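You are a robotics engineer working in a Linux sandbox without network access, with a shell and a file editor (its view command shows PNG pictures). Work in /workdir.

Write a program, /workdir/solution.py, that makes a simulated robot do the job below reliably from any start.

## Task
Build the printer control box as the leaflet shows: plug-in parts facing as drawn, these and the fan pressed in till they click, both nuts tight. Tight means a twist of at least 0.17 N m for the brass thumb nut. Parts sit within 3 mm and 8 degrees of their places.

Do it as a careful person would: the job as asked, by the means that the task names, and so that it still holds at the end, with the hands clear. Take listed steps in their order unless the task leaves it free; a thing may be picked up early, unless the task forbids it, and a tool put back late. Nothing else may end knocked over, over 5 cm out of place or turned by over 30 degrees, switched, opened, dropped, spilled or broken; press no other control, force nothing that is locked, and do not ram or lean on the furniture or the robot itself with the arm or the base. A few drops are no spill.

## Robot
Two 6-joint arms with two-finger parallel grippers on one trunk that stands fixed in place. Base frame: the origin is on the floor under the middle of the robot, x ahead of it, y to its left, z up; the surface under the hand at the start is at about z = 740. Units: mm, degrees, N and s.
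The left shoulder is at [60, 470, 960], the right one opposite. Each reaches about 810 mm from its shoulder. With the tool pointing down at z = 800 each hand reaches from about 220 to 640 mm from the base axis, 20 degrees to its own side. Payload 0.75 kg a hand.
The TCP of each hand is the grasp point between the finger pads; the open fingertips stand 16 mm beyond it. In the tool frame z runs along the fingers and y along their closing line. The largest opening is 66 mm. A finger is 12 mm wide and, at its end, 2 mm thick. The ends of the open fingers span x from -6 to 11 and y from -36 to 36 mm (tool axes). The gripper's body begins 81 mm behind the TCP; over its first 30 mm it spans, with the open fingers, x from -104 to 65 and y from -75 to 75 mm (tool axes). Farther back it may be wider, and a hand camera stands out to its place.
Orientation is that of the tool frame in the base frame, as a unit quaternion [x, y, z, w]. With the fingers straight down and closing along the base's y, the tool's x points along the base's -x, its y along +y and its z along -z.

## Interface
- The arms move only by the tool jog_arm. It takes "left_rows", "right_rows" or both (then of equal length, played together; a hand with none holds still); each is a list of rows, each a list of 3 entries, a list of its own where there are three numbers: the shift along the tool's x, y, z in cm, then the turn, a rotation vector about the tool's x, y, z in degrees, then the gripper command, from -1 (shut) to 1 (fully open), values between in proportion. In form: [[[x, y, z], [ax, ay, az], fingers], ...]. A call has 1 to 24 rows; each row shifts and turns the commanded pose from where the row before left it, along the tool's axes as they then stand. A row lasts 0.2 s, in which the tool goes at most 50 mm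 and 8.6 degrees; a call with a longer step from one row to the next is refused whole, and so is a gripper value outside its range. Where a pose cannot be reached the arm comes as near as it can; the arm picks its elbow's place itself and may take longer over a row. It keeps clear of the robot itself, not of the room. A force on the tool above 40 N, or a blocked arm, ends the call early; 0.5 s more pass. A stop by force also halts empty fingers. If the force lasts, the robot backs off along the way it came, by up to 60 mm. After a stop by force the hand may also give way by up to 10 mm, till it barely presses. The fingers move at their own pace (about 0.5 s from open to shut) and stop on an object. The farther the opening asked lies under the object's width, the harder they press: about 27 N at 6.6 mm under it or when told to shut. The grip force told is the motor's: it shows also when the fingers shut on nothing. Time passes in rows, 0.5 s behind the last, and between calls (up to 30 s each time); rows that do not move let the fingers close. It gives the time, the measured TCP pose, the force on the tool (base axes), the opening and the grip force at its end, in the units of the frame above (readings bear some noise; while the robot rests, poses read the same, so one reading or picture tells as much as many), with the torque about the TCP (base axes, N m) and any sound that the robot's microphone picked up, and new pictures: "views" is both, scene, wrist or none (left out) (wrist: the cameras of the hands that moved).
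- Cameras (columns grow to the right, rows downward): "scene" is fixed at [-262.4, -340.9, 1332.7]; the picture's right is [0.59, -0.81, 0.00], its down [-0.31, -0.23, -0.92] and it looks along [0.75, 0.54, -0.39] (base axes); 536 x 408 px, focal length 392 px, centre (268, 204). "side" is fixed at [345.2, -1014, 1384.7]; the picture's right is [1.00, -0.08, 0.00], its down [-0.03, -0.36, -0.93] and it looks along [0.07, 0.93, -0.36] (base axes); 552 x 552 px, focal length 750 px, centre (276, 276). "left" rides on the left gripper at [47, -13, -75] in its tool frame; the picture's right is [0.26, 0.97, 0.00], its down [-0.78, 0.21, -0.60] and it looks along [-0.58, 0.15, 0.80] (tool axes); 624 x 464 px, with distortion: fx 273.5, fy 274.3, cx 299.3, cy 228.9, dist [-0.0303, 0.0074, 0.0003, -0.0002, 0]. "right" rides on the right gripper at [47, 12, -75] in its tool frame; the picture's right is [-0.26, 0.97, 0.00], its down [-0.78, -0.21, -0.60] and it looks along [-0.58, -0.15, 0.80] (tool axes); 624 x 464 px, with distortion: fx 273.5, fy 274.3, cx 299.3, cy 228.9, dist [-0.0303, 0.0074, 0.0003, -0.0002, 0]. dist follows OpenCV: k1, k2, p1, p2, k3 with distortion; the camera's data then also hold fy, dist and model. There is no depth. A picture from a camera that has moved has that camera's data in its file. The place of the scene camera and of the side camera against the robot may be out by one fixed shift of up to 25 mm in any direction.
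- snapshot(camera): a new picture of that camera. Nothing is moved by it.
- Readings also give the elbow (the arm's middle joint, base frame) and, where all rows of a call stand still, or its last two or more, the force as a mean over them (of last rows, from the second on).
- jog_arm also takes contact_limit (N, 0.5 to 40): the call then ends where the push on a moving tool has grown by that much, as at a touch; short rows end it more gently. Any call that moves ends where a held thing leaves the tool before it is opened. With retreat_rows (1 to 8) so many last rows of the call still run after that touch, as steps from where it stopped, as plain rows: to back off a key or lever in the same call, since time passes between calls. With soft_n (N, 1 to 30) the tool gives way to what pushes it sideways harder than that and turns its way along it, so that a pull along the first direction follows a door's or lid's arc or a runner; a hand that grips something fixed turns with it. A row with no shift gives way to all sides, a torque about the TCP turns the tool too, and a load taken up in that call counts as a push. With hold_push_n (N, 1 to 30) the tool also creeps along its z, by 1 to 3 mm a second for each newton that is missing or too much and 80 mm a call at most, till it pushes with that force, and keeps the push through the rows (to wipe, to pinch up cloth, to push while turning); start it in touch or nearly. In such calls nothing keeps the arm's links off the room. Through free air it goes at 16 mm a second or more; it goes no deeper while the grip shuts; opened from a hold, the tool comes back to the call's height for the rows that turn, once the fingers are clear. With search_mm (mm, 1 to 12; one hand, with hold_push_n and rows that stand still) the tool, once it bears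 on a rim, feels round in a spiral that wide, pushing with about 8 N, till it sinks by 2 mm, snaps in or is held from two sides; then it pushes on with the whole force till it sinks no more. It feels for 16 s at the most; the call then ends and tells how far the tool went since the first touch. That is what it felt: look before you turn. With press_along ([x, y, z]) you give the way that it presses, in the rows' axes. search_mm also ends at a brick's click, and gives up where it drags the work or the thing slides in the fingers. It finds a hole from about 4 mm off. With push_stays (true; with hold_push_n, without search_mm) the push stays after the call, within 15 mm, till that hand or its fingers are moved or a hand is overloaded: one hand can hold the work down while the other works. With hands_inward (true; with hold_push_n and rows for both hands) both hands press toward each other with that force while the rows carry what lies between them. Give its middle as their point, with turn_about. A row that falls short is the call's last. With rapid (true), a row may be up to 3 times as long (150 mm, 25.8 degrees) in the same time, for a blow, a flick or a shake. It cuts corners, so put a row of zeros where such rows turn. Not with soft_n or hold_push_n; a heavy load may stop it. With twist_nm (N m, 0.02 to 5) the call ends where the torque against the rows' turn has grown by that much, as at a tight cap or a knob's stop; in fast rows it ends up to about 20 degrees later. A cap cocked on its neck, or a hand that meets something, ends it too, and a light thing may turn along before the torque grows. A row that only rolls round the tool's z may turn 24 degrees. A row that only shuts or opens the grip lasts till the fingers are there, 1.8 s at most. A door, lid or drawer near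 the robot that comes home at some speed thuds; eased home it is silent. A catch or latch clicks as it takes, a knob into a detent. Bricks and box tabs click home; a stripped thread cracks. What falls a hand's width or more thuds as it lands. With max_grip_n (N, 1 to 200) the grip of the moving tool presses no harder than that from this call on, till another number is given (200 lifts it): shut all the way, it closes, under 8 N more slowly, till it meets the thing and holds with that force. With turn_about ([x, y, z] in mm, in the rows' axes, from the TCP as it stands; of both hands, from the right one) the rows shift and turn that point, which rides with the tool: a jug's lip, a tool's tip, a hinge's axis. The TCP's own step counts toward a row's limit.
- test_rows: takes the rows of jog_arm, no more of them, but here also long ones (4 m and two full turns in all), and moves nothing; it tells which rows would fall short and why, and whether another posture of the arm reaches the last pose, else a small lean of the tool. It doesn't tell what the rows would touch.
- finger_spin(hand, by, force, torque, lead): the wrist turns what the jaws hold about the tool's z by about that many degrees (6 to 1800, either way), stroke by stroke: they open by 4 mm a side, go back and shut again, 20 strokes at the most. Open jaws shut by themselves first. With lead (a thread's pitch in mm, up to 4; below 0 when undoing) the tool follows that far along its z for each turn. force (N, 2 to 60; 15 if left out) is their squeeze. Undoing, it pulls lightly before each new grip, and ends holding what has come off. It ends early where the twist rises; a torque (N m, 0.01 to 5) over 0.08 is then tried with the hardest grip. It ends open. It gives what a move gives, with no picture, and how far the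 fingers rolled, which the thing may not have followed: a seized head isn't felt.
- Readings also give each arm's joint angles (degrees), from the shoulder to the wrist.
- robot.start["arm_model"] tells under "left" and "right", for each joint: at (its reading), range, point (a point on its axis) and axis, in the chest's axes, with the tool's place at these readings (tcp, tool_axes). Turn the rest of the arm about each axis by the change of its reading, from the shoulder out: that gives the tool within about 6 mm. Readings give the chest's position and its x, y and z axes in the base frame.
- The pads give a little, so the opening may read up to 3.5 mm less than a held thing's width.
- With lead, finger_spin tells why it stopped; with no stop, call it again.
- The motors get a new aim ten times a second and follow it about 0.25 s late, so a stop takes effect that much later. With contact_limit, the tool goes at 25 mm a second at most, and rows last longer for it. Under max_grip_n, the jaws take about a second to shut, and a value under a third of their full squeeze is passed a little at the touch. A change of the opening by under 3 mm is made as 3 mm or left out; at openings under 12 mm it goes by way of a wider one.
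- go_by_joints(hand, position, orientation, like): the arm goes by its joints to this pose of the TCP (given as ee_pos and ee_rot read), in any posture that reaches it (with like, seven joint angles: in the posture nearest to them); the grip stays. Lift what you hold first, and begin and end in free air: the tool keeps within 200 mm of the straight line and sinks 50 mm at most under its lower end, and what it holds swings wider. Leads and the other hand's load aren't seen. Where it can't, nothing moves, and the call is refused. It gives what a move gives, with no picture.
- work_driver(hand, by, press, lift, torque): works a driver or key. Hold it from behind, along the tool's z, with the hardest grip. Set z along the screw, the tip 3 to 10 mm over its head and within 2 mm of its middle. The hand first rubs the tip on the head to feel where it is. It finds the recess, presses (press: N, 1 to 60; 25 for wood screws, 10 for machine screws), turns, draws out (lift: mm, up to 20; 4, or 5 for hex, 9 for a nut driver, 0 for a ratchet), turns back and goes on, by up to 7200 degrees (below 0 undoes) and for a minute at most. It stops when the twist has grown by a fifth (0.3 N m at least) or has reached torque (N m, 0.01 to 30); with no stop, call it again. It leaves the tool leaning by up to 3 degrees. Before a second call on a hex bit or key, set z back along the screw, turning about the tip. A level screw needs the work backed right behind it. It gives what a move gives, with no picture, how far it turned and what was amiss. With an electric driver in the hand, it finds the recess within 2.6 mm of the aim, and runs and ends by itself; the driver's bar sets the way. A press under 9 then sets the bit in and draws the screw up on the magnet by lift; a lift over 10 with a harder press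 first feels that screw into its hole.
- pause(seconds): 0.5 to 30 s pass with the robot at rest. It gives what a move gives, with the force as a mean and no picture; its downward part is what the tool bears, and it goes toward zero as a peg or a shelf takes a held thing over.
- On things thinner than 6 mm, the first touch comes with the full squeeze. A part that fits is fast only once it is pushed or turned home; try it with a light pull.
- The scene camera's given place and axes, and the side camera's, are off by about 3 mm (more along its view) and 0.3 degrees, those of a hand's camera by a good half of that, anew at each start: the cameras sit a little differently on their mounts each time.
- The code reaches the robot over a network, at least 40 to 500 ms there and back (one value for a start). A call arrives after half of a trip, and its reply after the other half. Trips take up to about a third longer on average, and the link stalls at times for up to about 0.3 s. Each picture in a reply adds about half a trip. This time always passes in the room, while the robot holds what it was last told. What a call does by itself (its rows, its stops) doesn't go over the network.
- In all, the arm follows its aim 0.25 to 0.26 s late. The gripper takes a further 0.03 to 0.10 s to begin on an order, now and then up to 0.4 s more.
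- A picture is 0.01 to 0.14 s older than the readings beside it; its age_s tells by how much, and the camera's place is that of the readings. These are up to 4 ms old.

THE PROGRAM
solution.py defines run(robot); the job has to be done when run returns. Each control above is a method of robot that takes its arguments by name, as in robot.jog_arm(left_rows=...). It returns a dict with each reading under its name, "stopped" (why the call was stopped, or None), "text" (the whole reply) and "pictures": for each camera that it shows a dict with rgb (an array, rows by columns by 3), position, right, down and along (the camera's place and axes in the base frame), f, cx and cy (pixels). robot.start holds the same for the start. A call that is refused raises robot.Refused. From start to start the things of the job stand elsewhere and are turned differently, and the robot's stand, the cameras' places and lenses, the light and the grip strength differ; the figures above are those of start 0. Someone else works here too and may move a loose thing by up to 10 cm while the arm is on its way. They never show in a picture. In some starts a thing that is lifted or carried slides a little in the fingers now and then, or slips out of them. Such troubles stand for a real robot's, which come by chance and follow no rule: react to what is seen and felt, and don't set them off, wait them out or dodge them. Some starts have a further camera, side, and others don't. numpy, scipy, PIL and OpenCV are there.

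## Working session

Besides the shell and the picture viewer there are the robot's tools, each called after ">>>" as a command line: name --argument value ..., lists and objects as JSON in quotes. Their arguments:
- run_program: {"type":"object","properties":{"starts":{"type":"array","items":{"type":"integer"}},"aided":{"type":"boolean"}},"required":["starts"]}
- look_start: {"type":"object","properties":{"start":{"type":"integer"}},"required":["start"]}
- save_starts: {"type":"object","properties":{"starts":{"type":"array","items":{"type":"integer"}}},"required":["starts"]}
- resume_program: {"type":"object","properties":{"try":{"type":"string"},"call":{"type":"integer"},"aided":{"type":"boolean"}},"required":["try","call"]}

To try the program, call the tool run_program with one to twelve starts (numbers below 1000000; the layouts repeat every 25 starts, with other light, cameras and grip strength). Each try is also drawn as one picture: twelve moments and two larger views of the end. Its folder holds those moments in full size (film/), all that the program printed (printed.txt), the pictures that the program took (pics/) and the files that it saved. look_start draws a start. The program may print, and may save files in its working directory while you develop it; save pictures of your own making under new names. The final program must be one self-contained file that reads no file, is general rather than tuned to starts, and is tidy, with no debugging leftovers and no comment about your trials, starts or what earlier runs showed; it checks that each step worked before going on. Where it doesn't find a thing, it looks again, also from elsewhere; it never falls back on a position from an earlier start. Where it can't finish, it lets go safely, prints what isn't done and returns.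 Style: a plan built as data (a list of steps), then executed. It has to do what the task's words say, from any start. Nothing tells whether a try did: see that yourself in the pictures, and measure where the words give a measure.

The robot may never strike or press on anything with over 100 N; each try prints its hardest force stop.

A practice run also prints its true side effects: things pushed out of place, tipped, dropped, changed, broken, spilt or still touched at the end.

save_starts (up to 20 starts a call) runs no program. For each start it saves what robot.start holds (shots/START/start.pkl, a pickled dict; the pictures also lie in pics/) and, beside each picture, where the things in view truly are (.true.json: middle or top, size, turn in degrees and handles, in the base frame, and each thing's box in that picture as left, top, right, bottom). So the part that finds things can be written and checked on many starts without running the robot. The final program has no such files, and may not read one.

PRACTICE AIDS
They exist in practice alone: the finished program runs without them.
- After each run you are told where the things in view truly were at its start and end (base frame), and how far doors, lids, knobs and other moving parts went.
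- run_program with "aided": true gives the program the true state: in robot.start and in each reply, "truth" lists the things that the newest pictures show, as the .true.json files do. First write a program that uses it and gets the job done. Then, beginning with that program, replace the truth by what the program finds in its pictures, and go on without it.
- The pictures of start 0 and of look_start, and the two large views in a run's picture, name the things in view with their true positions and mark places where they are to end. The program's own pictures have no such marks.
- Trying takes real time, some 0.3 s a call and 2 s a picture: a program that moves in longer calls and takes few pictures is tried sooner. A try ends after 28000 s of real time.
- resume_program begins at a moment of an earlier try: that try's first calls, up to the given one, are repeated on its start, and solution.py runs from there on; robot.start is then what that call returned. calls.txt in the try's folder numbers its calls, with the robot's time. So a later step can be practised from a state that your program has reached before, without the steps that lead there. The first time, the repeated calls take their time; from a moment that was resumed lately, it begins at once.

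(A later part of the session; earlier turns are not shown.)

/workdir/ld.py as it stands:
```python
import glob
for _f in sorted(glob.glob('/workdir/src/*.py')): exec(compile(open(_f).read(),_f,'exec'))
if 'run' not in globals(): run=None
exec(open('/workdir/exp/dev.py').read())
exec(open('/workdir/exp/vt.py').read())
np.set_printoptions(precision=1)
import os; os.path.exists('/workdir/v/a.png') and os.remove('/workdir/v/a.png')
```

```bash
cd /workdir; ls; cat cfg.txt; cat exp/plansim.py
```

```text
__pycache__
bigfits.pkl
cfg.txt
colours.pkl
crop.py
crops.py
exp
fv.py
joint.pkl
ld.py
lg.sh
lst.py
mk.sh
mont.py
off008.pkl
pics
pv.py
runs
rv.py
shots
sm.py
solution.py
src
start0
sub.py
truth0.pkl
v
{'cap':3200}
exec(open('/workdir/ld.py').read())
LINES=[]
log=lambda *a: LINES.append(' '.join(str(x) for x in a))
RUNS={}
for p in sorted(glob.glob('/workdir/runs/02[2-9]_start*/state_1.pkl')+glob.glob('/workdir/runs/03*_start*/state_1.pkl')):
    run=p.split('/')[-2]; RUNS[int(run.split('start')[1])%25]=run
class Dry(Builder):
    def __init__(s,f):
        s.bench,s.hands,s.finder=f.bench,f.hands,f; s.planner=Planner(f.bench,f.hands); s.moves=[]
        f.find_parts=lambda *a:None; f.find_again=lambda *a:None
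    def pick_up(s,thing,way):
        h=way.hand; h.held,h.way=thing,way; s.bench.tried.append(thing.T@way.grasp); s.moves.append((thing.kind,h.name[0],int(lean_of(thing.T@way.grasp)),int(lean_of(way.goal@way.grasp)),way.rest is not None)); return h
    def set_down(s,h,goal,rest): s.bench.rested.append(rest); h.held.T=rest; h.held=None
    def hover(s,h,t): return t
    def slide_box(s,handle,offset):
        s.planner.way(handle,[pose(offset)@handle.T]); s.bench.move_box(pose(offset)@s.case.T)
    def lay_on(s,kind,seat):
        h,seat=s.bring(kind,seat); t=h.held; t.seat=seat; t.T=s.case.T@seat; h.held=None
        return t
    def plug_in(s,kind,seat):
        t=s.lay_on(kind,seat); s.planner.reach_down(*s.pressing_poses(t))
    def screw_tight(s,seat):
        nut=s.bench.built_in('nut',seat); s.planner.reach_down(np.array([nut.T @ turn(z=yaw) @ ON_NUT for yaw in range(0, 360, 30)]), 38)
    def clear_hands(s): pass
def sim(k,x,y,seed=None):
    f=state(RUNS[k],1); f.shots=[]; b=f.bench; c=b.one('case'); c.seat=pose()
    D=shift(x-c.T[0,3],y-c.T[1,3],0) if x else pose()
    for t in b.things+b.obstacles[1:]: t.T=D@t.T
    b.front+=D[0,3]; note=''
    if seed is not None:
        rng=np.random.default_rng(seed); L=[t for t in b.loose(*SMALL,'hood','main board') if t.kind!='radio']
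        for t in rng.choice(L,5,replace=False):
            T0=t.T
            for _ in range(50):
                t.T=shift(*rng.uniform(-70,70,2),0)@T0@pose(t.shape.middle)@pose(-t.shape.middle)
                lv=b.level(carry(t.T,t.shape.corners)) if t.kind in SMALL else np.array([748.])
                if np.ptp(lv)>0 or lv.max()>750: continue
                if t.kind in SMALL: t.T=shift(z=lv.max()-carry(t.T,t.shape.corners)[:,2].min())@t.T
                if b.room(carry(t.T,t.shape.points)+[0,0,1.5+6*(t.kind in BIG)],[t],0).min()>0.5 and t.middle[0]>b.front+40: break
            else: t.T=T0
    B=Dry(f); B.case_home=c.T[:3,3]; out=[]; t0=time.time()
    for n,step in enumerate(PLAN[1:],1):
        b.tried,b.rested=[],[]
        try: getattr(B,step.action.__name__)(*step.details)
        except Trouble as e:
            kind=step.details[0] if step.details and isinstance(step.details[0],str) else None
            out.append(f'FAIL s{n} {e} '+str([(t.middle.astype(int).tolist(),int(angle(t.T[:3,2],UP))) for t in b.loose(kind)]))
            for t in b.loose(kind)[:1]: t.seat=step.details[1]; t.T=c.T@t.seat
    print(k,(x,y),seed,'moves',len(B.moves),[m for m in B.moves if m[0] in BIG and m[4]],'steep',sum(max(m[2:4])>47 for m in B.moves),out,int(time.time()-t0),'s',flush=True)
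    return B
if __name__=='__main__':
    for k,x,y,seed in eval(sys.argv[1]): sim(k,x,y,seed)
```

```bash
cd /workdir; diff -ru /tmp/src_033 src | head -400
```

```text
diff -ru /tmp/src_033/h_finder.py src/h_finder.py
--- /tmp/src_033/h_finder.py	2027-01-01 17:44:29.513915675 +0000
+++ src/h_finder.py	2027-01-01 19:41:18.202409056 +0000
@@ -451,7 +451,7 @@
         for distance in (260, 320, 260, 320):
             view = self.close_view(thing.middle, sides, distance)
             sides.append(view.camera[:3, 3] - thing.middle)
-            fit = self.locate(thing, view, 160)
+            fit = self.locate(thing, view.past([big for big in self.bench.loose("main board", "hood") if big is not thing]), 160)
             if fit.edges > 0.5 and fit.colours > 0.5:
                 moved, thing.T = norm(gap(thing.T, fit.T)), fit.T
                 if moved < 10:
diff -ru /tmp/src_033/i_planner.py src/i_planner.py
--- /tmp/src_033/i_planner.py	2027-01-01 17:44:29.513896985 +0000
+++ src/i_planner.py	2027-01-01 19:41:18.196780442 +0000
@@ -104,6 +104,10 @@
         room = np.minimum(self.bench.room(points, [thing]), thing.shape.distance(carry(inverse(T), points), FAR) + 1)
         return (room - needs).min()
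 
+    def shuts(self, thing, tool, width):
+        """Whether nothing but the thing stands between the fingers."""
+        return self.bench.room(carry(tool, hand_points(round(width + 2))[0]), [thing]).min() > -0.3
+
     def fit_in(self, thing, T, grasp, width):
         """How the fingers get round a thing at T: cost, the grasp raised off the ground, and the opening."""
         tool, options = T @ grasp, [(np.inf, grasp, width)]
@@ -112,7 +116,7 @@
         depth = (carry(T, thing.shape.corners) @ out).max() - lowest_tip.min()
         for play, cost in ((11, 0), (6, 1)):
             for rise in np.arange(0, min(depth - 3, 7), 0.75):
-                if self.room(thing, T, pose(rise * out) @ tool, width + play) > 0:
+                if self.room(thing, T, pose(rise * out) @ tool, width + play) > 0 and self.shuts(thing, pose(rise * out) @ tool, width):
                     room = min(self.room(thing, T, pose((rise + up) * out) @ tool, width + play) for up in (3.5, 12))
                     above = min(self.room(thing, T, pose(up * out) @ tool, width + play) for up in (24, 36))
                     if min(room, above) > 0:
diff -ru /tmp/src_033/j_builder.py src/j_builder.py
--- /tmp/src_033/j_builder.py	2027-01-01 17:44:29.513958225 +0000
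+++ src/j_builder.py	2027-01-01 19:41:18.202881136 +0000
@@ -31,7 +31,7 @@
     def __init__(self, robot):
         self.robot, self.bench = robot, Bench()
         self.hands = [Hand(robot, name, self.bench) for name in ("left", "right")]
-        self.case_home = None
+        self.case_home = self.work_place = None
         self.finder, self.planner = Finder(self.bench, self.hands), Planner(self.bench, self.hands)
 
     @property
@@ -79,7 +79,7 @@
             T = self.see(hand, thing, T, covariance)
             if T is None:
                 hand.line(pose(HOVER * out) @ hand.tool)
-                self.finder.find_again(thing)
+                self.find_again(thing)
                 raise Trouble("the %s was not where it had been" % thing.kind)
             if height:
                 hand.set_jaws(way.opening)
@@ -91,7 +91,7 @@
         log('grip', way.width, hand.opening)  # dev
         if not (way.width - 4.5 if way.rest is None else way.width / 2 - 1) < hand.opening < way.width + 2:
             self.release(hand, way.opening)
-            self.finder.find_again(thing)
+            self.find_again(thing)
             raise Trouble("the %s was not gripped" % thing.kind)
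         hand.held, hand.way, hand.grip = thing, way, inverse(way.grasp)
         hand.grip[[0, 2], 3] = (inverse(hand.tool) @ T)[[0, 2], 3]
@@ -123,7 +123,7 @@
         dump('hand', hand, thing, fit if moved else Fit(thing.T, None))  # dev
         if hand.opening < 0.4 * hand.way.width - 1 or (hand.opening < 1 and fit.colours < 0.5):
             hand.held = None
-            self.finder.find_again(thing)
+            self.find_again(thing)
             raise Trouble("the %s slipped out of the fingers" % thing.kind)
         hand.grip_edges = fit.edges if moved else kept
         if moved:
@@ -134,7 +134,7 @@
         """The fit of the uppermost big thing in the case, or None if too little of it shows."""
         top = self.box_top
         view = view.past([part for part in self.bench.box() if part.kind in SMALL and part.seat[2, 3] >= top.seat[2, 3]]
-                         + [*covers], 6)
+                         + self.bench.loose("main board", "hood") + [*covers], 6)
         shape = SHAPES["slotted hood"] if top.kind == "hood" else top.shape
         coarse = view.fit(top.shape, top.T, covariance, (14, 9, 5, 3)).T
         fits = [view.fit(shape, top.T, covariance, reaches, start) for reaches, start in (
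@@ -171,7 +171,7 @@
             if self.box_comes_along(hand):
                 hand.sink(tool, (3, 1, -1))
                 self.release(hand, way.opening)
-                self.finder.find_again(thing)
+                self.find_again(thing)
                 raise Trouble("the %s was caught in the box" % thing.kind)
         for rise in (6, 22):
             hand.step(shift(z=rise) @ hand.tool)
@@ -196,7 +196,7 @@
         T = self.see(hand, thing, rest, spread(3, 5))
         thing.T = rest if T is None else nudge(rest, gap(rest, T) * (1, 1, 0, 0, 0, 1))
         if T is None:
-            self.finder.find_again(thing)
+            self.find_again(thing)
 
     def move_aside(self, thing, keep_off):
         try:
@@ -221,7 +221,7 @@
             with contextlib.suppress(NoWay):
                 if any(self.make_room(thing, goals) for thing in things):
                     continue
-            self.finder.find_again(things[0])
+            self.find_again(things[0])
         raise Trouble("no hand could get a grip on the %s" % kind)
 
     def make_room(self, thing, goals):
@@ -304,9 +304,10 @@
         """Lowers a thing that goes on without force, and lifts it again if it is held up."""
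         height = hand.sink(tool, np.arange(rim, -1.5, -1.5), 4)
         hand.shoot(); log('entered', hand.held.kind, rim - height, 'true', true_gap(hand.held, inverse(self.case.T) @ tool @ hand.grip, self.case))  # dev
-        if height > 3:
+        held_up = height > min(rim - 2, 4)
+        if held_up:
             hand.step(shift(z=5) @ hand.tool)
-        return height <= 3
+        return not held_up
 
     def catches(self, hand, tool, rim):
         """Lowers and presses a push fit. In doubt it is lifted a little: a socket that has caught it comes along."""
@@ -336,42 +337,54 @@
         dump('seat', hand, thing, fit)  # dev
         level = norm(miss[3:5]) < (15 if thing.kind in SMALL else 2.5)
         if not (shown(thing, fit) and level and norm(miss[:2]) < 4 and -4 < miss[2] < 6.5):
-            self.finder.find_again(thing)
+            self.find_again(thing)
             raise Trouble("the %s was not on its seat" % thing.kind)
         thing.T, thing.seat = T, seat
         return miss[2]
 
-    def slide_box(self, handle, offset):
-        """Slides the case over the bench, holding it by this part."""
+    def slide_box(self, goal):
+        """Slides the case over the bench to this pose, holding the uppermost big thing in it."""
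+        handle = self.box_top
         self.bench.move_box(levelled(self.case.T, BENCH))
-        way = self.planner.way(handle, [pose(offset) @ handle.T])
+        way = self.planner.way(handle, [goal @ handle.seat])
         hand = self.take_hold(handle, way)
-        hand.line(pose(offset) @ hand.tool)
+        tool = levelled(goal @ handle.seat, 0) @ inverse(levelled(handle.T, 0)) @ hand.tool
+        hand.line(tool)
+        # The drag of the case holds the soft arm back.
+        hand.line(nudge(tool, np.clip(gap(hand.tool, tool), -10, 10) * (1, 1, 0, 0, 0, 0)))
         self.release(hand, way.opening + 8)
         self.bench.move_box(handle.T @ inverse(handle.seat))
         self.find_box()
+        miss = gap(self.case.T, goal)
+        log('slid', miss)  # dev
+        if norm(miss[:2]) > 20 or abs(miss[5]) > 10:
+            raise Trouble("the case did not come along")
 
     def find_box(self):
         top = self.box_top
         self.finder.find_again(top)
         self.bench.move_box(levelled(top.T @ inverse(top.seat), BENCH))
 
+    def find_again(self, thing):
+        """Looks for a thing that has gone astray; for a small one after the box, lest a part in that be taken for it."""
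+        if thing.kind in SMALL:
+            with contextlib.suppress(Trouble):
+                self.find_box()
+        self.finder.find_again(thing)
+
     # ------------------------------------------------------------ the steps
 
     def look_over_bench(self):
         self.bench.things.clear()
         self.finder.survey()
-        self.case.seat, self.case_home = pose(), self.case.T[:3, 3]
+        self.case.seat, self.case_home = pose(), levelled(self.case.T, BENCH)
         self.finder.find_parts(*SMALL)
 
     def draw_case_near(self):
-        place = max(self.bench.front + FROM_EDGE, FROM_ROBOT)
-        offset = np.r_[place - self.case.T[0, 3], 0, 0]
-        corners = carry(self.case.T, self.case.shape.corners)
-        self.clear_area(np.r_[corners, corners + offset])
-        self.slide_box(self.case, offset)
-        if abs(self.case.T[0, 3] - place) > 20:
-            raise Trouble("the case did not come along")
+        self.work_place = shift(max(self.bench.front + FROM_EDGE, FROM_ROBOT) - self.case_home[0, 3]) @ self.case_home
+        corners = self.case.shape.corners
+        self.clear_area(np.r_[carry(self.case.T, corners), carry(self.work_place, corners)])
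+        self.slide_box(self.work_place)
 
     def lay_on(self, kind, seat):
         hand, seat = self.bring(kind, seat)
@@ -433,7 +446,7 @@
         part.clicked = hand.clicked
         hand.shoot(); log('pressed home', part.clicked, height, true_gap(part, part.seat, self.case))  # dev
         if not part.clicked:
-            self.finder.find_again(part)
+            self.find_again(part)
             raise Trouble("the %s did not click" % part.kind)
 
     def grip_nut(self, hand, nut, along):
@@ -476,9 +489,8 @@
             raise Trouble("the nut did not come tight on the hood")
 
     def put_box_back(self):
-        self.slide_box(self.box_top, (self.case_home - self.case.T[:3, 3]) * (1, 1, 0))
-        if norm(self.case_home - self.case.T[:3, 3]) > 30:
-            raise Trouble("the box did not come along")
+        self.work_place = None
+        self.slide_box(self.case_home)
 
     def clear_hands(self):
         for hand in self.hands:
@@ -491,7 +503,10 @@
             hand.park()
 
     def recover(self):
-        """Gets ready for a new attempt: nothing in the hands, and the case's place known."""
+        """Gets ready for a new attempt: nothing in the hands, and the case seen where it is worked on."""
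         self.clear_hands()
-        if self.bench.box():
-            self.find_box()
+        with contextlib.suppress(Trouble):
+            if self.bench.box():
+                self.find_box()
+            if self.work_place is not None and norm(gap(self.case.T, self.work_place)[:2]) > 35:
+                self.draw_case_near()
```

```bash
cd /workdir; cat src/j_builder.py src/k_plan.py
```

```text
# ---------------------------------------------------------------- handling the things

IN_HAND = spread((1.2, 0.3, 0.4), (1.5, 3, 1.5))
SLID_IN_HAND = spread((3, 0.3, 3), (1.5, 5, 1.5))
BOX_DRIFT = spread((1.5, 1.5, 0.3), (0.1, 0.1, 0.6))
# How far above its seat each thing first meets what takes it.
LEAD_IN = {"main board": 8, "hood": 14, "nut": 5, "fan": 9}
# How deep a push fit may go without force, if that is farther than usual; what goes deeper has missed.
FREE_WAY = {"driver": 9, "fan": 12}
# Where to feel for an opening, along the tool's x and y.
FEELERS = [(0, 0), (1, 0), (-1, 0), (0, 0.9), (0, -0.9), (0, 0), (2.1, 0), (-2.1, 0)]
# The twists tried on a nut, in N m: the later ones are for a grip that slips before the first is reached.
NUT_TORQUES = (0.3, 0.3, 0.26, 0.26, 0.22, 0.22, 0.2, 0.2)
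THREAD_PITCH = 1.0
ON_NUT = shift(z=21.5) @ DOWN
ROLL_RANGE = 160.0
# While it is filled, the middle of the case stands this far behind the bench's front edge, and this far from the robot.
FROM_EDGE, FROM_ROBOT = 68.0, 345.0
# The main board tips when it is pressed behind the line through its two rear pegs.
TIPPING_LINE = np.array(PEGS[:2])


def shown(thing, fit):
    """Whether a picture bears a fit out; glare may wash the colours out and leave the edges."""
    return fit.edges > (0.48 if thing.kind in BIG else 0.36) and fit.edges + 2 * fit.colours > 1.2


class Builder:
    def __init__(self, robot):
        self.robot, self.bench = robot, Bench()
        self.hands = [Hand(robot, name, self.bench) for name in ("left", "right")]
        self.case_home = self.work_place = None
        self.finder, self.planner = Finder(self.bench, self.hands), Planner(self.bench, self.hands)

    @property
    def case(self):
        return self.bench.one("case")

    @property
    def box_top(self):
        return max((thing for thing in self.bench.box() if thing.kind in BIG), key=lambda thing: thing.seat[2, 3])

    def see(self, hand, thing, T, covariance):
        """Where a loose thing is, seen from where the hand stands; None if it is not near T.

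        One picture may cast doubt on which way round a part lies, but not again once several have settled that.
        """
        unsettled = sum(self.bench.tries_at(thing.middle)) < 2
        near = [other for other in self.bench.all(*SMALL) if other is not thing and norm(other.middle - thing.middle) < 60]
        view = hand.view(hand.shoot()).past(near, 1)
        fit = view.fit_closely(thing.shape, T, covariance, (14, 9, 5, 3, 2, 2))
        seen = Thing(thing.kind, fit.T)
        miss = np.r_[seen.middle - carry(T, thing.shape.middle), gap(T, fit.T)[3:]]
        log('see', thing.kind, fit.edges, fit.colours, miss, self.bench.rise_to_rest(seen))  # dev
        dump('see', hand, thing, fit)  # dev
        if thing.kind == "nut":
            miss[3:] = angle(T[:3, 2], fit.T[:3, 2]), 180 * (unsettled and neck_evidence(fit.T, [view]) < -0.08), 0
        elif thing.kind in SMALL and unsettled:
            miss[3:] = gap(T, likeliest_turn(thing.shape, fit.T, [view]))[3:]
        if not shown(thing, fit) or norm(miss[:3]) > 10 or norm(miss[3:]) > 14:
            return None
        # How far away a small part is shows as much in the level that it lies on as in its size.
        rise, sight = self.bench.rise_to_rest(seen), seen.middle - view.camera[:3, 3]
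        resting = thing.kind in SMALL and thing.seat is None and -3 < rise < 6
        return pose(resting * rise / 2 * sight / sight[2]) @ fit.T

    def take_hold(self, thing, way):
        """Brings the fingers round a thing, looking twice on the way, and shuts them."""
        hand, T = self.finder.call(way.hand), thing.T
        out = way_out(T @ way.grasp)
        hand.set_jaws(min(way.opening + 14, FULL_OPENING))
        hover = next(pose(rise * out) for rise in HOVER + np.arange(0, 19, 6)
                     if rise > HOVER + 15 or hand.leeway(pose(rise * out) @ T @ way.grasp) > 8)
        self.bench.tried.append(T @ way.grasp)
        hand.move(hover @ T @ way.grasp)
        for height, covariance in ((10, spread((3, 3, 2), (2, 2, 5))), (0, spread((1.5, 1.5, 1), (1, 1, 3)))):
            T = self.see(hand, thing, T, covariance)
            if T is None:
                hand.line(pose(HOVER * out) @ hand.tool)
                self.find_again(thing)
                raise Trouble("the %s was not where it had been" % thing.kind)
            if height:
                hand.set_jaws(way.opening)
                if norm(gap(hand.tool, hover @ T @ way.grasp)[:2]) > 4:
                    hand.reach(hover @ T @ way.grasp, 3)
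            hand.reach(pose(height * out) @ T @ way.grasp, 1.2 if height else 0.7)
        hand.set_jaws(0)
        thing.T, self.finder.shots = T, []
        log('grip', way.width, hand.opening)  # dev
        if not (way.width - 4.5 if way.rest is None else way.width / 2 - 1) < hand.opening < way.width + 2:
            self.release(hand, way.opening)
            self.find_again(thing)
            raise Trouble("the %s was not gripped" % thing.kind)
        hand.held, hand.way, hand.grip = thing, way, inverse(way.grasp)
        hand.grip[[0, 2], 3] = (inverse(hand.tool) @ T)[[0, 2], 3]
        return hand

    def release(self, hand, opening):
        hand.relax()
        if hand.held:
            hand.held.T = hand.tool @ hand.grip
        hand.set_jaws(opening)
        hand.held = None
        for rise in (7, HOVER - 7):
            hand.step(pose(rise * way_out(hand.tool)) @ hand.tool)

    def see_in_hand(self, hand, anew=False):
        """Measures how the held thing sits in the fingers, and gives the picture.

        A plug-in part is hard to tell from its socket, so its first measure stands unless it has plainly slid.
        """
        view, thing = hand.view(hand.shoot()), hand.held
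        thing.T, view.aloft = hand.tool @ hand.grip, True
        pivot = carry(hand.tool, PINCH) - thing.T[:3, 3]
        near, slid = (view.fit_closely(thing.shape, thing.T, about(turned(covariance, hand.tool), pivot), reaches)
                      for covariance, reaches in ((IN_HAND, (8, 5, 3, 2, 2)), (SLID_IN_HAND, (16, 12, 8, 5, 3, 2, 2))))
        fit = slid if slid.edges > near.edges + 0.15 * anew else near
        kept = view.fit(thing.shape, thing.T, spread(0.1, 0.1), (2,)).edges
        moved = anew or thing.kind in LEAD_IN or kept < min(0.35 * hand.grip_edges, 0.45 * fit.edges)
        log('in hand', 'NEW' if anew else 'SLID' if moved and norm(gap(thing.T, fit.T)) > 2 else '', kept, fit.edges, fit.colours, gap(hand.grip, inverse(hand.tool) @ fit.T) if moved else '', hand.opening)  # dev
        dump('hand', hand, thing, fit if moved else Fit(thing.T, None))  # dev
        if hand.opening < 0.4 * hand.way.width - 1 or (hand.opening < 1 and fit.colours < 0.5):
            hand.held = None
            self.find_again(thing)
            raise Trouble("the %s slipped out of the fingers" % thing.kind)
        hand.grip_edges = fit.edges if moved else kept
        if moved:
            hand.grip, thing.T, hand.askew = inverse(hand.tool) @ fit.T, fit.T, fit.edges < 0.42
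        return view

    def fit_box(self, view, covariance, covers):
        """The fit of the uppermost big thing in the case, or None if too little of it shows."""
        top = self.box_top
        view = view.past([part for part in self.bench.box() if part.kind in SMALL and part.seat[2, 3] >= top.seat[2, 3]]
                         + self.bench.loose("main board", "hood") + [*covers], 6)
        shape = SHAPES["slotted hood"] if top.kind == "hood" else top.shape
        coarse = view.fit(top.shape, top.T, covariance, (14, 9, 5, 3)).T
        fits = [view.fit(shape, top.T, covariance, reaches, start) for reaches, start in (
            ((3, 2, 2), coarse), ((9, 5, 3, 2, 2), None), ((2, 2, 2), None))]
        return max(fits, key=lambda fit: fit.edges) if view.share(top.shape, top.T) > 0.15 else None

    def see_box(self, view, covariance, covers=()):
        """Measures where the case stands."""
        fit = self.fit_box(view, covariance, covers)
        if fit:
            log('box', self.box_top.kind, fit.edges, fit.colours, gap(self.box_top.T, fit.T))  # dev
            dump('box', LASTHAND[0], self.box_top, fit)  # dev
            if fit.edges < 0.33 or fit.colours < 0.5:
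                raise Trouble("the case was not where it had been")
            self.bench.move_box(fit.T @ inverse(self.box_top.seat))

    def box_comes_along(self, hand):
        """Lifts the held thing a little, and tells whether what lies under it in the case rises with it."""
        hand.relax()
        for lift in (4.5, 3):
            hand.step(shift(z=lift) @ hand.tool)
            fit = self.fit_box(hand.view(hand.shoot()), spread((1.5, 1.5, 3), (3, 3, 1)), [hand.held])
            rise = carry(fit.T @ inverse(self.box_top.T), hand.held.T[:3, 3])[2] - hand.held.T[2, 3] if fit else 0
            log('rose', rise, fit and fit.edges)  # dev
            if rise > 1.5:
                return True
        return False

    def pick_up(self, thing, way):
        hand = self.take_hold(thing, way)
        if thing.kind in SMALL and self.box_top.kind == "main board" and self.case.covers(thing.middle):
            tool = hand.tool
            self.see_box(hand.view(hand.shoot()), spread(5, 1.5), [thing])
            if self.box_comes_along(hand):
                hand.sink(tool, (3, 1, -1))
                self.release(hand, way.opening)
                self.find_again(thing)
                raise Trouble("the %s was caught in the box" % thing.kind)
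        for rise in (6, 22):
            hand.step(shift(z=rise) @ hand.tool)
        self.see_in_hand(hand, anew=True)
        return hand

    def set_down(self, hand, goal, rest):
        """Lets the held thing go at `goal`, and looks whether it has come to rest as expected."""
        def aim():
            tool = goal @ inverse(hand.grip)
            return tool if hand.reaches(tool, -2.5) and hand.leeway(shift(z=6) @ tool) > -3 else goal @ hand.way.grasp

        thing = hand.held
        hand.move(shift(z=15) @ aim())
        self.see_in_hand(hand)
        tool = aim()
        with contextlib.suppress(Trouble):
            hand.reach(shift(z=4) @ tool, 1.5)
            hand.sink(tool, np.arange(2, -7, -1.2))
        self.release(hand, hand.way.width + 12)
        self.bench.rested.append(rest)
        T = self.see(hand, thing, rest, spread(3, 5))
        thing.T = rest if T is None else nudge(rest, gap(rest, T) * (1, 1, 0, 0, 0, 1))
        if T is None:
            self.find_again(thing)

    def move_aside(self, thing, keep_off):
        try:
            way = self.planner.way(thing, [], keep_off)
        except NoWay:
            way = self.planner.way(thing, [], keep_off, rough=True)
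        self.set_down(self.pick_up(thing, way), way.goal, way.rest)

    def choose(self, kind, goals):
        """A loose thing of this kind and its way to the goals. One in the case comes first; one hemmed in is freed."""
        for _ in range(3):
            if not self.bench.loose(kind):
                self.finder.find_parts(kind)
            strays = [thing for thing in self.bench.loose(kind) if self.case.covers(thing.middle)]
            things = sorted(strays or self.bench.loose(kind), key=lambda thing: (
                angle(thing.T[:3, 2], UP) + 100 * sum(self.bench.tries_at(thing.middle)) + norm(gap(thing.T, goals[0])[:3]) / 10))
            if not things:
                raise Trouble("no %s was found" % kind)
            for thing in things:
                with contextlib.suppress(NoWay):
                    return thing, self.planner.way(thing, goals)
            with contextlib.suppress(NoWay):
                if any(self.make_room(thing, goals) for thing in things):
                    continue
            self.find_again(things[0])
        raise Trouble("no hand could get a grip on the %s" % kind)

    def make_room(self, thing, goals):
        """Clears the way for a thing that has none; tells whether anything could be moved.

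        For a big thing the small parts go from where it lies and is to lie. A small part goes to a free spot
        itself, or else the nearest loose thing beside it does.
        """
        def distance(other):
            return other.shape.distance(carry(inverse(other.T), thing.middle[None]), FAR)[0]

        if thing.kind in BIG:
            bare = copy.copy(self.bench)
            bare.things = self.bench.others(*self.bench.loose(*SMALL))
            way = Planner(bare, self.hands).way(thing, goals)
            return any([self.clear_area(carry(T, 1.15 * thing.shape.corners)) for T in (way.goal, way.start)])
        for other in sorted(self.bench.loose(*RESTS), key=lambda other: distance(other) + FAR * (other.kind in BIG)):
            if distance(other) < FAR:
                with contextlib.suppress(NoWay):
                    self.move_aside(other, obstacle(thing.middle + box("black", 60, 60, 60)[1]))
                    return True
        return False

    def clear_area(self, corners):
        """Moves the small parts aside that lie within these corners or close by, and gives them."""
        area = obstacle(corners)
        parts = [part for part in self.bench.loose(*SMALL) if area.shape.distance(carry(part.T, part.shape.corners), FAR).min() < 6]
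        for part in parts:
            self.move_aside(part, area)
        return parts

    def bring(self, kind, seat):
        """Gets a loose thing of this kind into a hand that can build it in; gives the hand and the seat it is held for."""
        for _ in range(6):
            case = levelled(self.case.T, BENCH)
            self.bench.move_box(case)
            thing, way = self.choose(kind, [case @ seat @ turn(z=yaw) for yaw in range(0, 360, SYMMETRY.get(kind, 360))])
            if kind in BIG and way.rest is None:
                # A big thing will hide the case, which is therefore measured beforehand in the same posture.
                self.hover(way.hand, shift(z=17) @ way.goal @ way.grasp)
            hand = self.pick_up(thing, way)
            if way.rest is None:
                return hand, inverse(case) @ way.goal
            self.set_down(hand, way.goal, way.rest)
            self.bench.tried.pop()
        raise Trouble("the %s could not be turned the right way up" % kind)

    def hover(self, hand, tool):
        """Measures the box from above a tool pose in it, and gives that pose as it then stands."""
        in_case = inverse(self.case.T) @ tool
        self.finder.call(hand).jaws = FULL_OPENING
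        hand.move(shift(z=HOVER) @ tool)
        self.see_box(hand.view(hand.shoot()), spread(5, 1.5))
        return self.case.T @ in_case

    def enter(self, hand, seat, went_in):
        """Lines the held thing up over its seat and feels round there till `went_in` says so; gives the tool's goal."""
        def aim():
            tool = self.case.T @ seat @ inverse(hand.grip)
            if hand.askew or not hand.reaches(tool, -2.5):
                raise Trouble("the %s lay askew in the fingers" % thing.kind)
            return tool

        thing = hand.held
        rim = LEAD_IN.get(thing.kind, SOCKET_DEPTH)
        hand.move(shift(z=rim + 22) @ aim())
        self.see_box(self.see_in_hand(hand), spread(5, 1.5), [thing])
        for feeler in np.array(FEELERS) * (1 if thing.kind in SMALL else 2.5):
            hand.reach(shift(z=rim + 6) @ aim(), 1.5)
            self.see_box(self.see_in_hand(hand), BOX_DRIFT, [thing])
            tool = shift(*(unit(hand.tool[:2, :2].T).T @ feeler)) @ aim()
            hand.reach(shift(z=rim + 2) @ tool, 0.6)
            log('feeler', feeler)  # dev
            if went_in(hand, tool, rim):
                thing.seat = seat
                return tool
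        raise Trouble("the %s did not go in" % thing.kind)

    def drops_on(self, hand, tool, rim):
        """Lowers a thing that goes on without force, and lifts it again if it is held up."""
        height = hand.sink(tool, np.arange(rim, -1.5, -1.5), 4)
        hand.shoot(); log('entered', hand.held.kind, rim - height, 'true', true_gap(hand.held, inverse(self.case.T) @ tool @ hand.grip, self.case))  # dev
        held_up = height > min(rim - 2, 4)
        if held_up:
            hand.step(shift(z=5) @ hand.tool)
        return not held_up

    def catches(self, hand, tool, rim):
        """Lowers and presses a push fit. In doubt it is lifted a little: a socket that has caught it comes along."""
        hand.clicked = False
        depth = rim - hand.sink(tool, np.arange(rim, rim - 6.5, -1.5), 3.5)
        hand.shoot(); log('entered', hand.held.kind, depth, 'true', true_gap(hand.held, inverse(self.case.T) @ tool @ hand.grip, self.case))  # dev
        hand.press_till_click(tool, 28 if depth > 0.4 else 14, 1.8)
        if hand.clicked or 1.2 < depth < FREE_WAY.get(hand.held.kind, 4.4):
            return True
        if not self.box_comes_along(hand):
            return False
        hand.sink(tool, np.arange(rim, rim - 6.5, -1.5), 3.5)
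        hand.press_till_click(tool, 28, 1.8)
        return True

    def confirm(self, hand, thing):
        """Checks by a picture that a thing is on its seat; gives how far above that it seems to stand."""
        hand.set_jaws(FULL_OPENING)
        view = hand.view(hand.shoot())
        seat, thing.seat = thing.seat, None
        with contextlib.suppress(Trouble):
            self.see_box(view, spread(3, 1), [thing])
        T = self.case.T @ seat
        fit = view.fit_closely(thing.shape, T, spread((0.7, 0.7, 3), 4), (12, 8, 5, 3, 2, 2))
        miss = gap(T, fit.T)
        log('confirm', thing.kind, fit.edges, fit.colours, miss, 'true', true_gap(thing, seat, self.case))  # dev
        dump('seat', hand, thing, fit)  # dev
        level = norm(miss[3:5]) < (15 if thing.kind in SMALL else 2.5)
        if not (shown(thing, fit) and level and norm(miss[:2]) < 4 and -4 < miss[2] < 6.5):
            self.find_again(thing)
            raise Trouble("the %s was not on its seat" % thing.kind)
        thing.T, thing.seat = T, seat
        return miss[2]

    def slide_box(self, goal):
        """Slides the case over the bench to this pose, holding the uppermost big thing in it."""
        handle = self.box_top
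        self.bench.move_box(levelled(self.case.T, BENCH))
        way = self.planner.way(handle, [goal @ handle.seat])
        hand = self.take_hold(handle, way)
        tool = levelled(goal @ handle.seat, 0) @ inverse(levelled(handle.T, 0)) @ hand.tool
        hand.line(tool)
        # The drag of the case holds the soft arm back.
        hand.line(nudge(tool, np.clip(gap(hand.tool, tool), -10, 10) * (1, 1, 0, 0, 0, 0)))
        self.release(hand, way.opening + 8)
        self.bench.move_box(handle.T @ inverse(handle.seat))
        self.find_box()
        miss = gap(self.case.T, goal)
        log('slid', miss)  # dev
        if norm(miss[:2]) > 20 or abs(miss[5]) > 10:
            raise Trouble("the case did not come along")

    def find_box(self):
        top = self.box_top
        self.finder.find_again(top)
        self.bench.move_box(levelled(top.T @ inverse(top.seat), BENCH))

    def find_again(self, thing):
        """Looks for a thing that has gone astray; for a small one after the box, lest a part in that be taken for it."""
        if thing.kind in SMALL:
            with contextlib.suppress(Trouble):
                self.find_box()
        self.finder.find_again(thing)

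    # ------------------------------------------------------------ the steps

    def look_over_bench(self):
        self.bench.things.clear()
        self.finder.survey()
        self.case.seat, self.case_home = pose(), levelled(self.case.T, BENCH)
        self.finder.find_parts(*SMALL)

    def draw_case_near(self):
        self.work_place = shift(max(self.bench.front + FROM_EDGE, FROM_ROBOT) - self.case_home[0, 3]) @ self.case_home
        corners = self.case.shape.corners
        self.clear_area(np.r_[carry(self.case.T, corners), carry(self.work_place, corners)])
        self.slide_box(self.work_place)

    def lay_on(self, kind, seat):
        hand, seat = self.bring(kind, seat)
        thing = hand.held
        hand.sink(self.enter(hand, seat, self.drops_on), (-1, -2.5))
        self.release(hand, hand.way.width + 8)
        self.confirm(hand, thing)

    def plug_in(self, kind, seat):
        part = self.bench.built_in(kind, seat) or self.standing_in(kind, seat)
        if not part:
            hand, seat = self.bring(kind, seat)
            part = hand.held
            self.enter(hand, seat, self.catches)
            self.release(hand, hand.way.width + 6)
            part.clicked, part.T = hand.clicked, self.case.T @ seat
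            hand.shoot(); log('released', part.clicked, true_gap(part, seat, self.case))  # dev
        if not part.clicked:
            self.press_home(part)

    def standing_in(self, kind, seat):
        """A part entered as loose that stands in the mouth of this socket, and is now entered as built in."""
        for part, yaw in itertools.product(self.bench.loose(kind), range(0, 360, SYMMETRY.get(kind, 360))):
            miss = gap(self.case.T @ seat @ turn(z=yaw), part.T)
            if norm(miss[:2]) < 4 and miss[2] < LEAD_IN.get(kind, SOCKET_DEPTH) - 1 and norm(miss[3:]) < 15:
                part.seat = seat @ turn(z=yaw)
                return part

    def pressing_poses(self, part):
        """Tool poses with the fingertips on top of a seated part, and their opening.

        The fan is pressed on its frame. Where the main board would tip, one finger holds it down by its heat sink.
        """
        a = b = part.seat[:2, 3] + (0, 2 * (part.kind == "driver"))
        if part.kind == "fan":
            a, b = a - (18, 0), b + (18, 0)
        elif np.linalg.det(a - TIPPING_LINE) > 0 < a[0]:
            b = np.array([-4, -1])
        opening = max(round(norm(b - a)) - 2, 0)
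        closing = heading(b - a) if opening else PINCHES[part.kind][0].closing
        top = self.case.T @ shift(*(a + b) / 2, part.seat[2, 3] + 2 * part.shape.half[2]) @ turn(z=closing - 90)
        return np.array([top @ turn(z=towards) @ turn(y=lean) @ turn(z=side - towards) @ DOWN @ pose(-FINGER_TIP)
                         for towards in range(0, 360, 180 if opening else 30)
                         for lean in range(0, 40, 5) for side in (0, 180)]), opening

    def press_home(self, part):
        """Presses with the fingertips on a part that stands in its socket, till it clicks."""
        tools, opening = self.pressing_poses(part)
        hand, tool = self.planner.reach_down(tools, opening)
        tool = self.hover(hand, tool)
        hand.set_jaws(opening)
        hand.clicked = False
        rim = LEAD_IN.get(part.kind, SOCKET_DEPTH)
        hand.reach(shift(z=rim + 2) @ tool, 0.7)
        hand.sink(tool, np.arange(rim, -5, -1.5))
        hand.press_till_click(tool, 36, 4)
        height = hand.tool[2, 3] - tool[2, 3]  # dev
        self.release(hand, opening)
        part.clicked = hand.clicked
        hand.shoot(); log('pressed home', part.clicked, height, true_gap(part, part.seat, self.case))  # dev
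        if not part.clicked:
            self.find_again(part)
            raise Trouble("the %s did not click" % part.kind)

    def grip_nut(self, hand, nut, along):
        """Winds the open hand all the way back and shuts it on a nut, with the nut this far along the tool's x."""
        hand.relax()
        hand.set_jaws(38)
        hand.roll(-ROLL_RANGE, 22)
        for _ in range(3):
            T = self.see(hand, nut, nut.T, spread((3, 3, 1.5), (1, 1, 15)))
            if T is None:
                raise Trouble("the nut was not seen on its stud")
            nut.T = T
            tool = pose(T[:3, 3]) @ turn(z=heading(-hand.tool[:3, 0])) @ ON_NUT @ shift(-along)
            if norm(gap(hand.tool, tool)[:3] * (1, 1, 0.6)) < 1.2:
                break
            hand.reach(tool, 0.7)
        hand.set_jaws(0)
        hand.press(hand.tool, 4)

    def screw_tight(self, seat):
        """Runs a nut down in long strokes, then twists it till it has twice withstood more than what is tight."""
        nut = self.bench.built_in("nut", seat)
        hand, tool = self.planner.reach_down(np.array([nut.T @ turn(z=yaw) @ ON_NUT for yaw in range(0, 360, 30)]), 38)
        hand.reach(shift(z=3) @ self.hover(hand, tool))
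        for _ in range(9):
            self.grip_nut(hand, nut, 2.0)
            stroke, resisted = hand.roll(ROLL_RANGE, 6, twist_nm=0.12)
            nut.seat = seat @ shift(z=max(nut.seat[2, 3] - seat[2, 3] - THREAD_PITCH * stroke / 360, 0))
            log('stroke', stroke, hand.opening, hand.reply[hand.name + '_wrist_force'], 'true', true_gap(nut, seat, self.case))  # dev
            if resisted:
                break
        withstood = 0
        for torque in NUT_TORQUES:
            if withstood < 2:
                self.grip_nut(hand, nut, FINGER_TIP[0])
                withstood += hand.twist(torque)
                log('twisted', torque, withstood, hand.joints[5])  # dev
        self.release(hand, 38)
        if self.confirm(hand, nut) + nut.seat[2, 3] - seat[2, 3] > 3 or withstood < 2:
            raise Trouble("the nut did not come tight on the hood")

    def put_box_back(self):
        self.work_place = None
        self.slide_box(self.case_home)

    def clear_hands(self):
        for hand in self.hands:
            if hand.held and hand.held.seat is None:
                self.see_in_hand(hand)
                self.set_down(hand, hand.way.start, hand.way.start)
            elif hand.held or hand.leeway(hand.tool) < 5:
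                self.release(hand, min(hand.opening + 12, FULL_OPENING))
        for hand in self.hands:
            hand.park()

    def recover(self):
        """Gets ready for a new attempt: nothing in the hands, and the case seen where it is worked on."""
        self.clear_hands()
        with contextlib.suppress(Trouble):
            if self.bench.box():
                self.find_box()
            if self.work_place is not None and norm(gap(self.case.T, self.work_place)[:2]) > 35:
                self.draw_case_near()


# ---------------------------------------------------------------- the plan

Step = namedtuple("Step", "words action details")
ATTEMPTS = 12
BOARD_SEAT = shift(z=13.6)
HOOD_SEAT = shift(z=16)
HOOD_TOP = HOOD_SEAT @ shift(z=33)
THREAD_START = shift(z=6)
PLUG_INS = [("driver", "X"), ("driver", "Y"), ("driver", "Z"), ("driver", "E"), ("radio", "RADIO"),
            ("red fuse", "10A"), ("blue fuse", "15A"), ("green plug", "POWER"), ("orange plug", "HEAT")]
NUTS = [(side, HOOD_TOP @ shift(*post)) for side, post in zip(("left", "right"), POSTS)]
PLAN = [
    Step("look over the bench", Builder.look_over_bench, ()),
    Step("draw the case within reach", Builder.draw_case_near, ()),
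    Step("lay the main board on its pins", Builder.lay_on, ("main board", BOARD_SEAT)),
    *[Step("plug the %s into socket %s" % (kind, name), Builder.plug_in, (kind, BOARD_SEAT @ shift(*SOCKETS[name][1:3])))
      for kind, name in PLUG_INS],
    Step("put the hood on", Builder.lay_on, ("hood", HOOD_SEAT)),
    *[step for side, seat in NUTS for step in (
        Step("set a nut on the %s stud" % side, Builder.lay_on, ("nut", seat @ THREAD_START)),
        Step("screw the %s nut tight" % side, Builder.screw_tight, (seat,)))],
    Step("press the fan into the hood", Builder.plug_in, ("fan", HOOD_TOP)),
    Step("slide the box back to its place", Builder.put_box_back, ()),
    Step("take the hands clear", Builder.clear_hands, ()),
]


def carry_out(builder, step):
    """Tries a step till its checks pass; gives None, or what went wrong last."""
    trouble = None
    builder.bench.tried, builder.bench.rested = [], []
    for _ in range(ATTEMPTS):
        try:
            if trouble:
                print("Trying again to %s, as %s." % (step.words, trouble))
                builder.recover()
            return step.action(builder, *step.details)
        except Exception as error:
            log('TROUBLE', error if isinstance(error, Trouble) else 'ERR ' + traceback.format_exc()[-700:])  # dev
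            trouble = str(error)
    return trouble


def run(robot):
    builder = Builder(robot)
    for number, step in enumerate(PLAN):
        if skip(builder, number): continue  # dev
        trouble = carry_out(builder, step)
        if trouble:
            carry_out(builder, PLAN[-1])
            print("Stopped, as %s. Not done: %s." % (trouble, "; ".join(left.words for left in PLAN[number:-1])))
            return
    print("The control box is built.")
```

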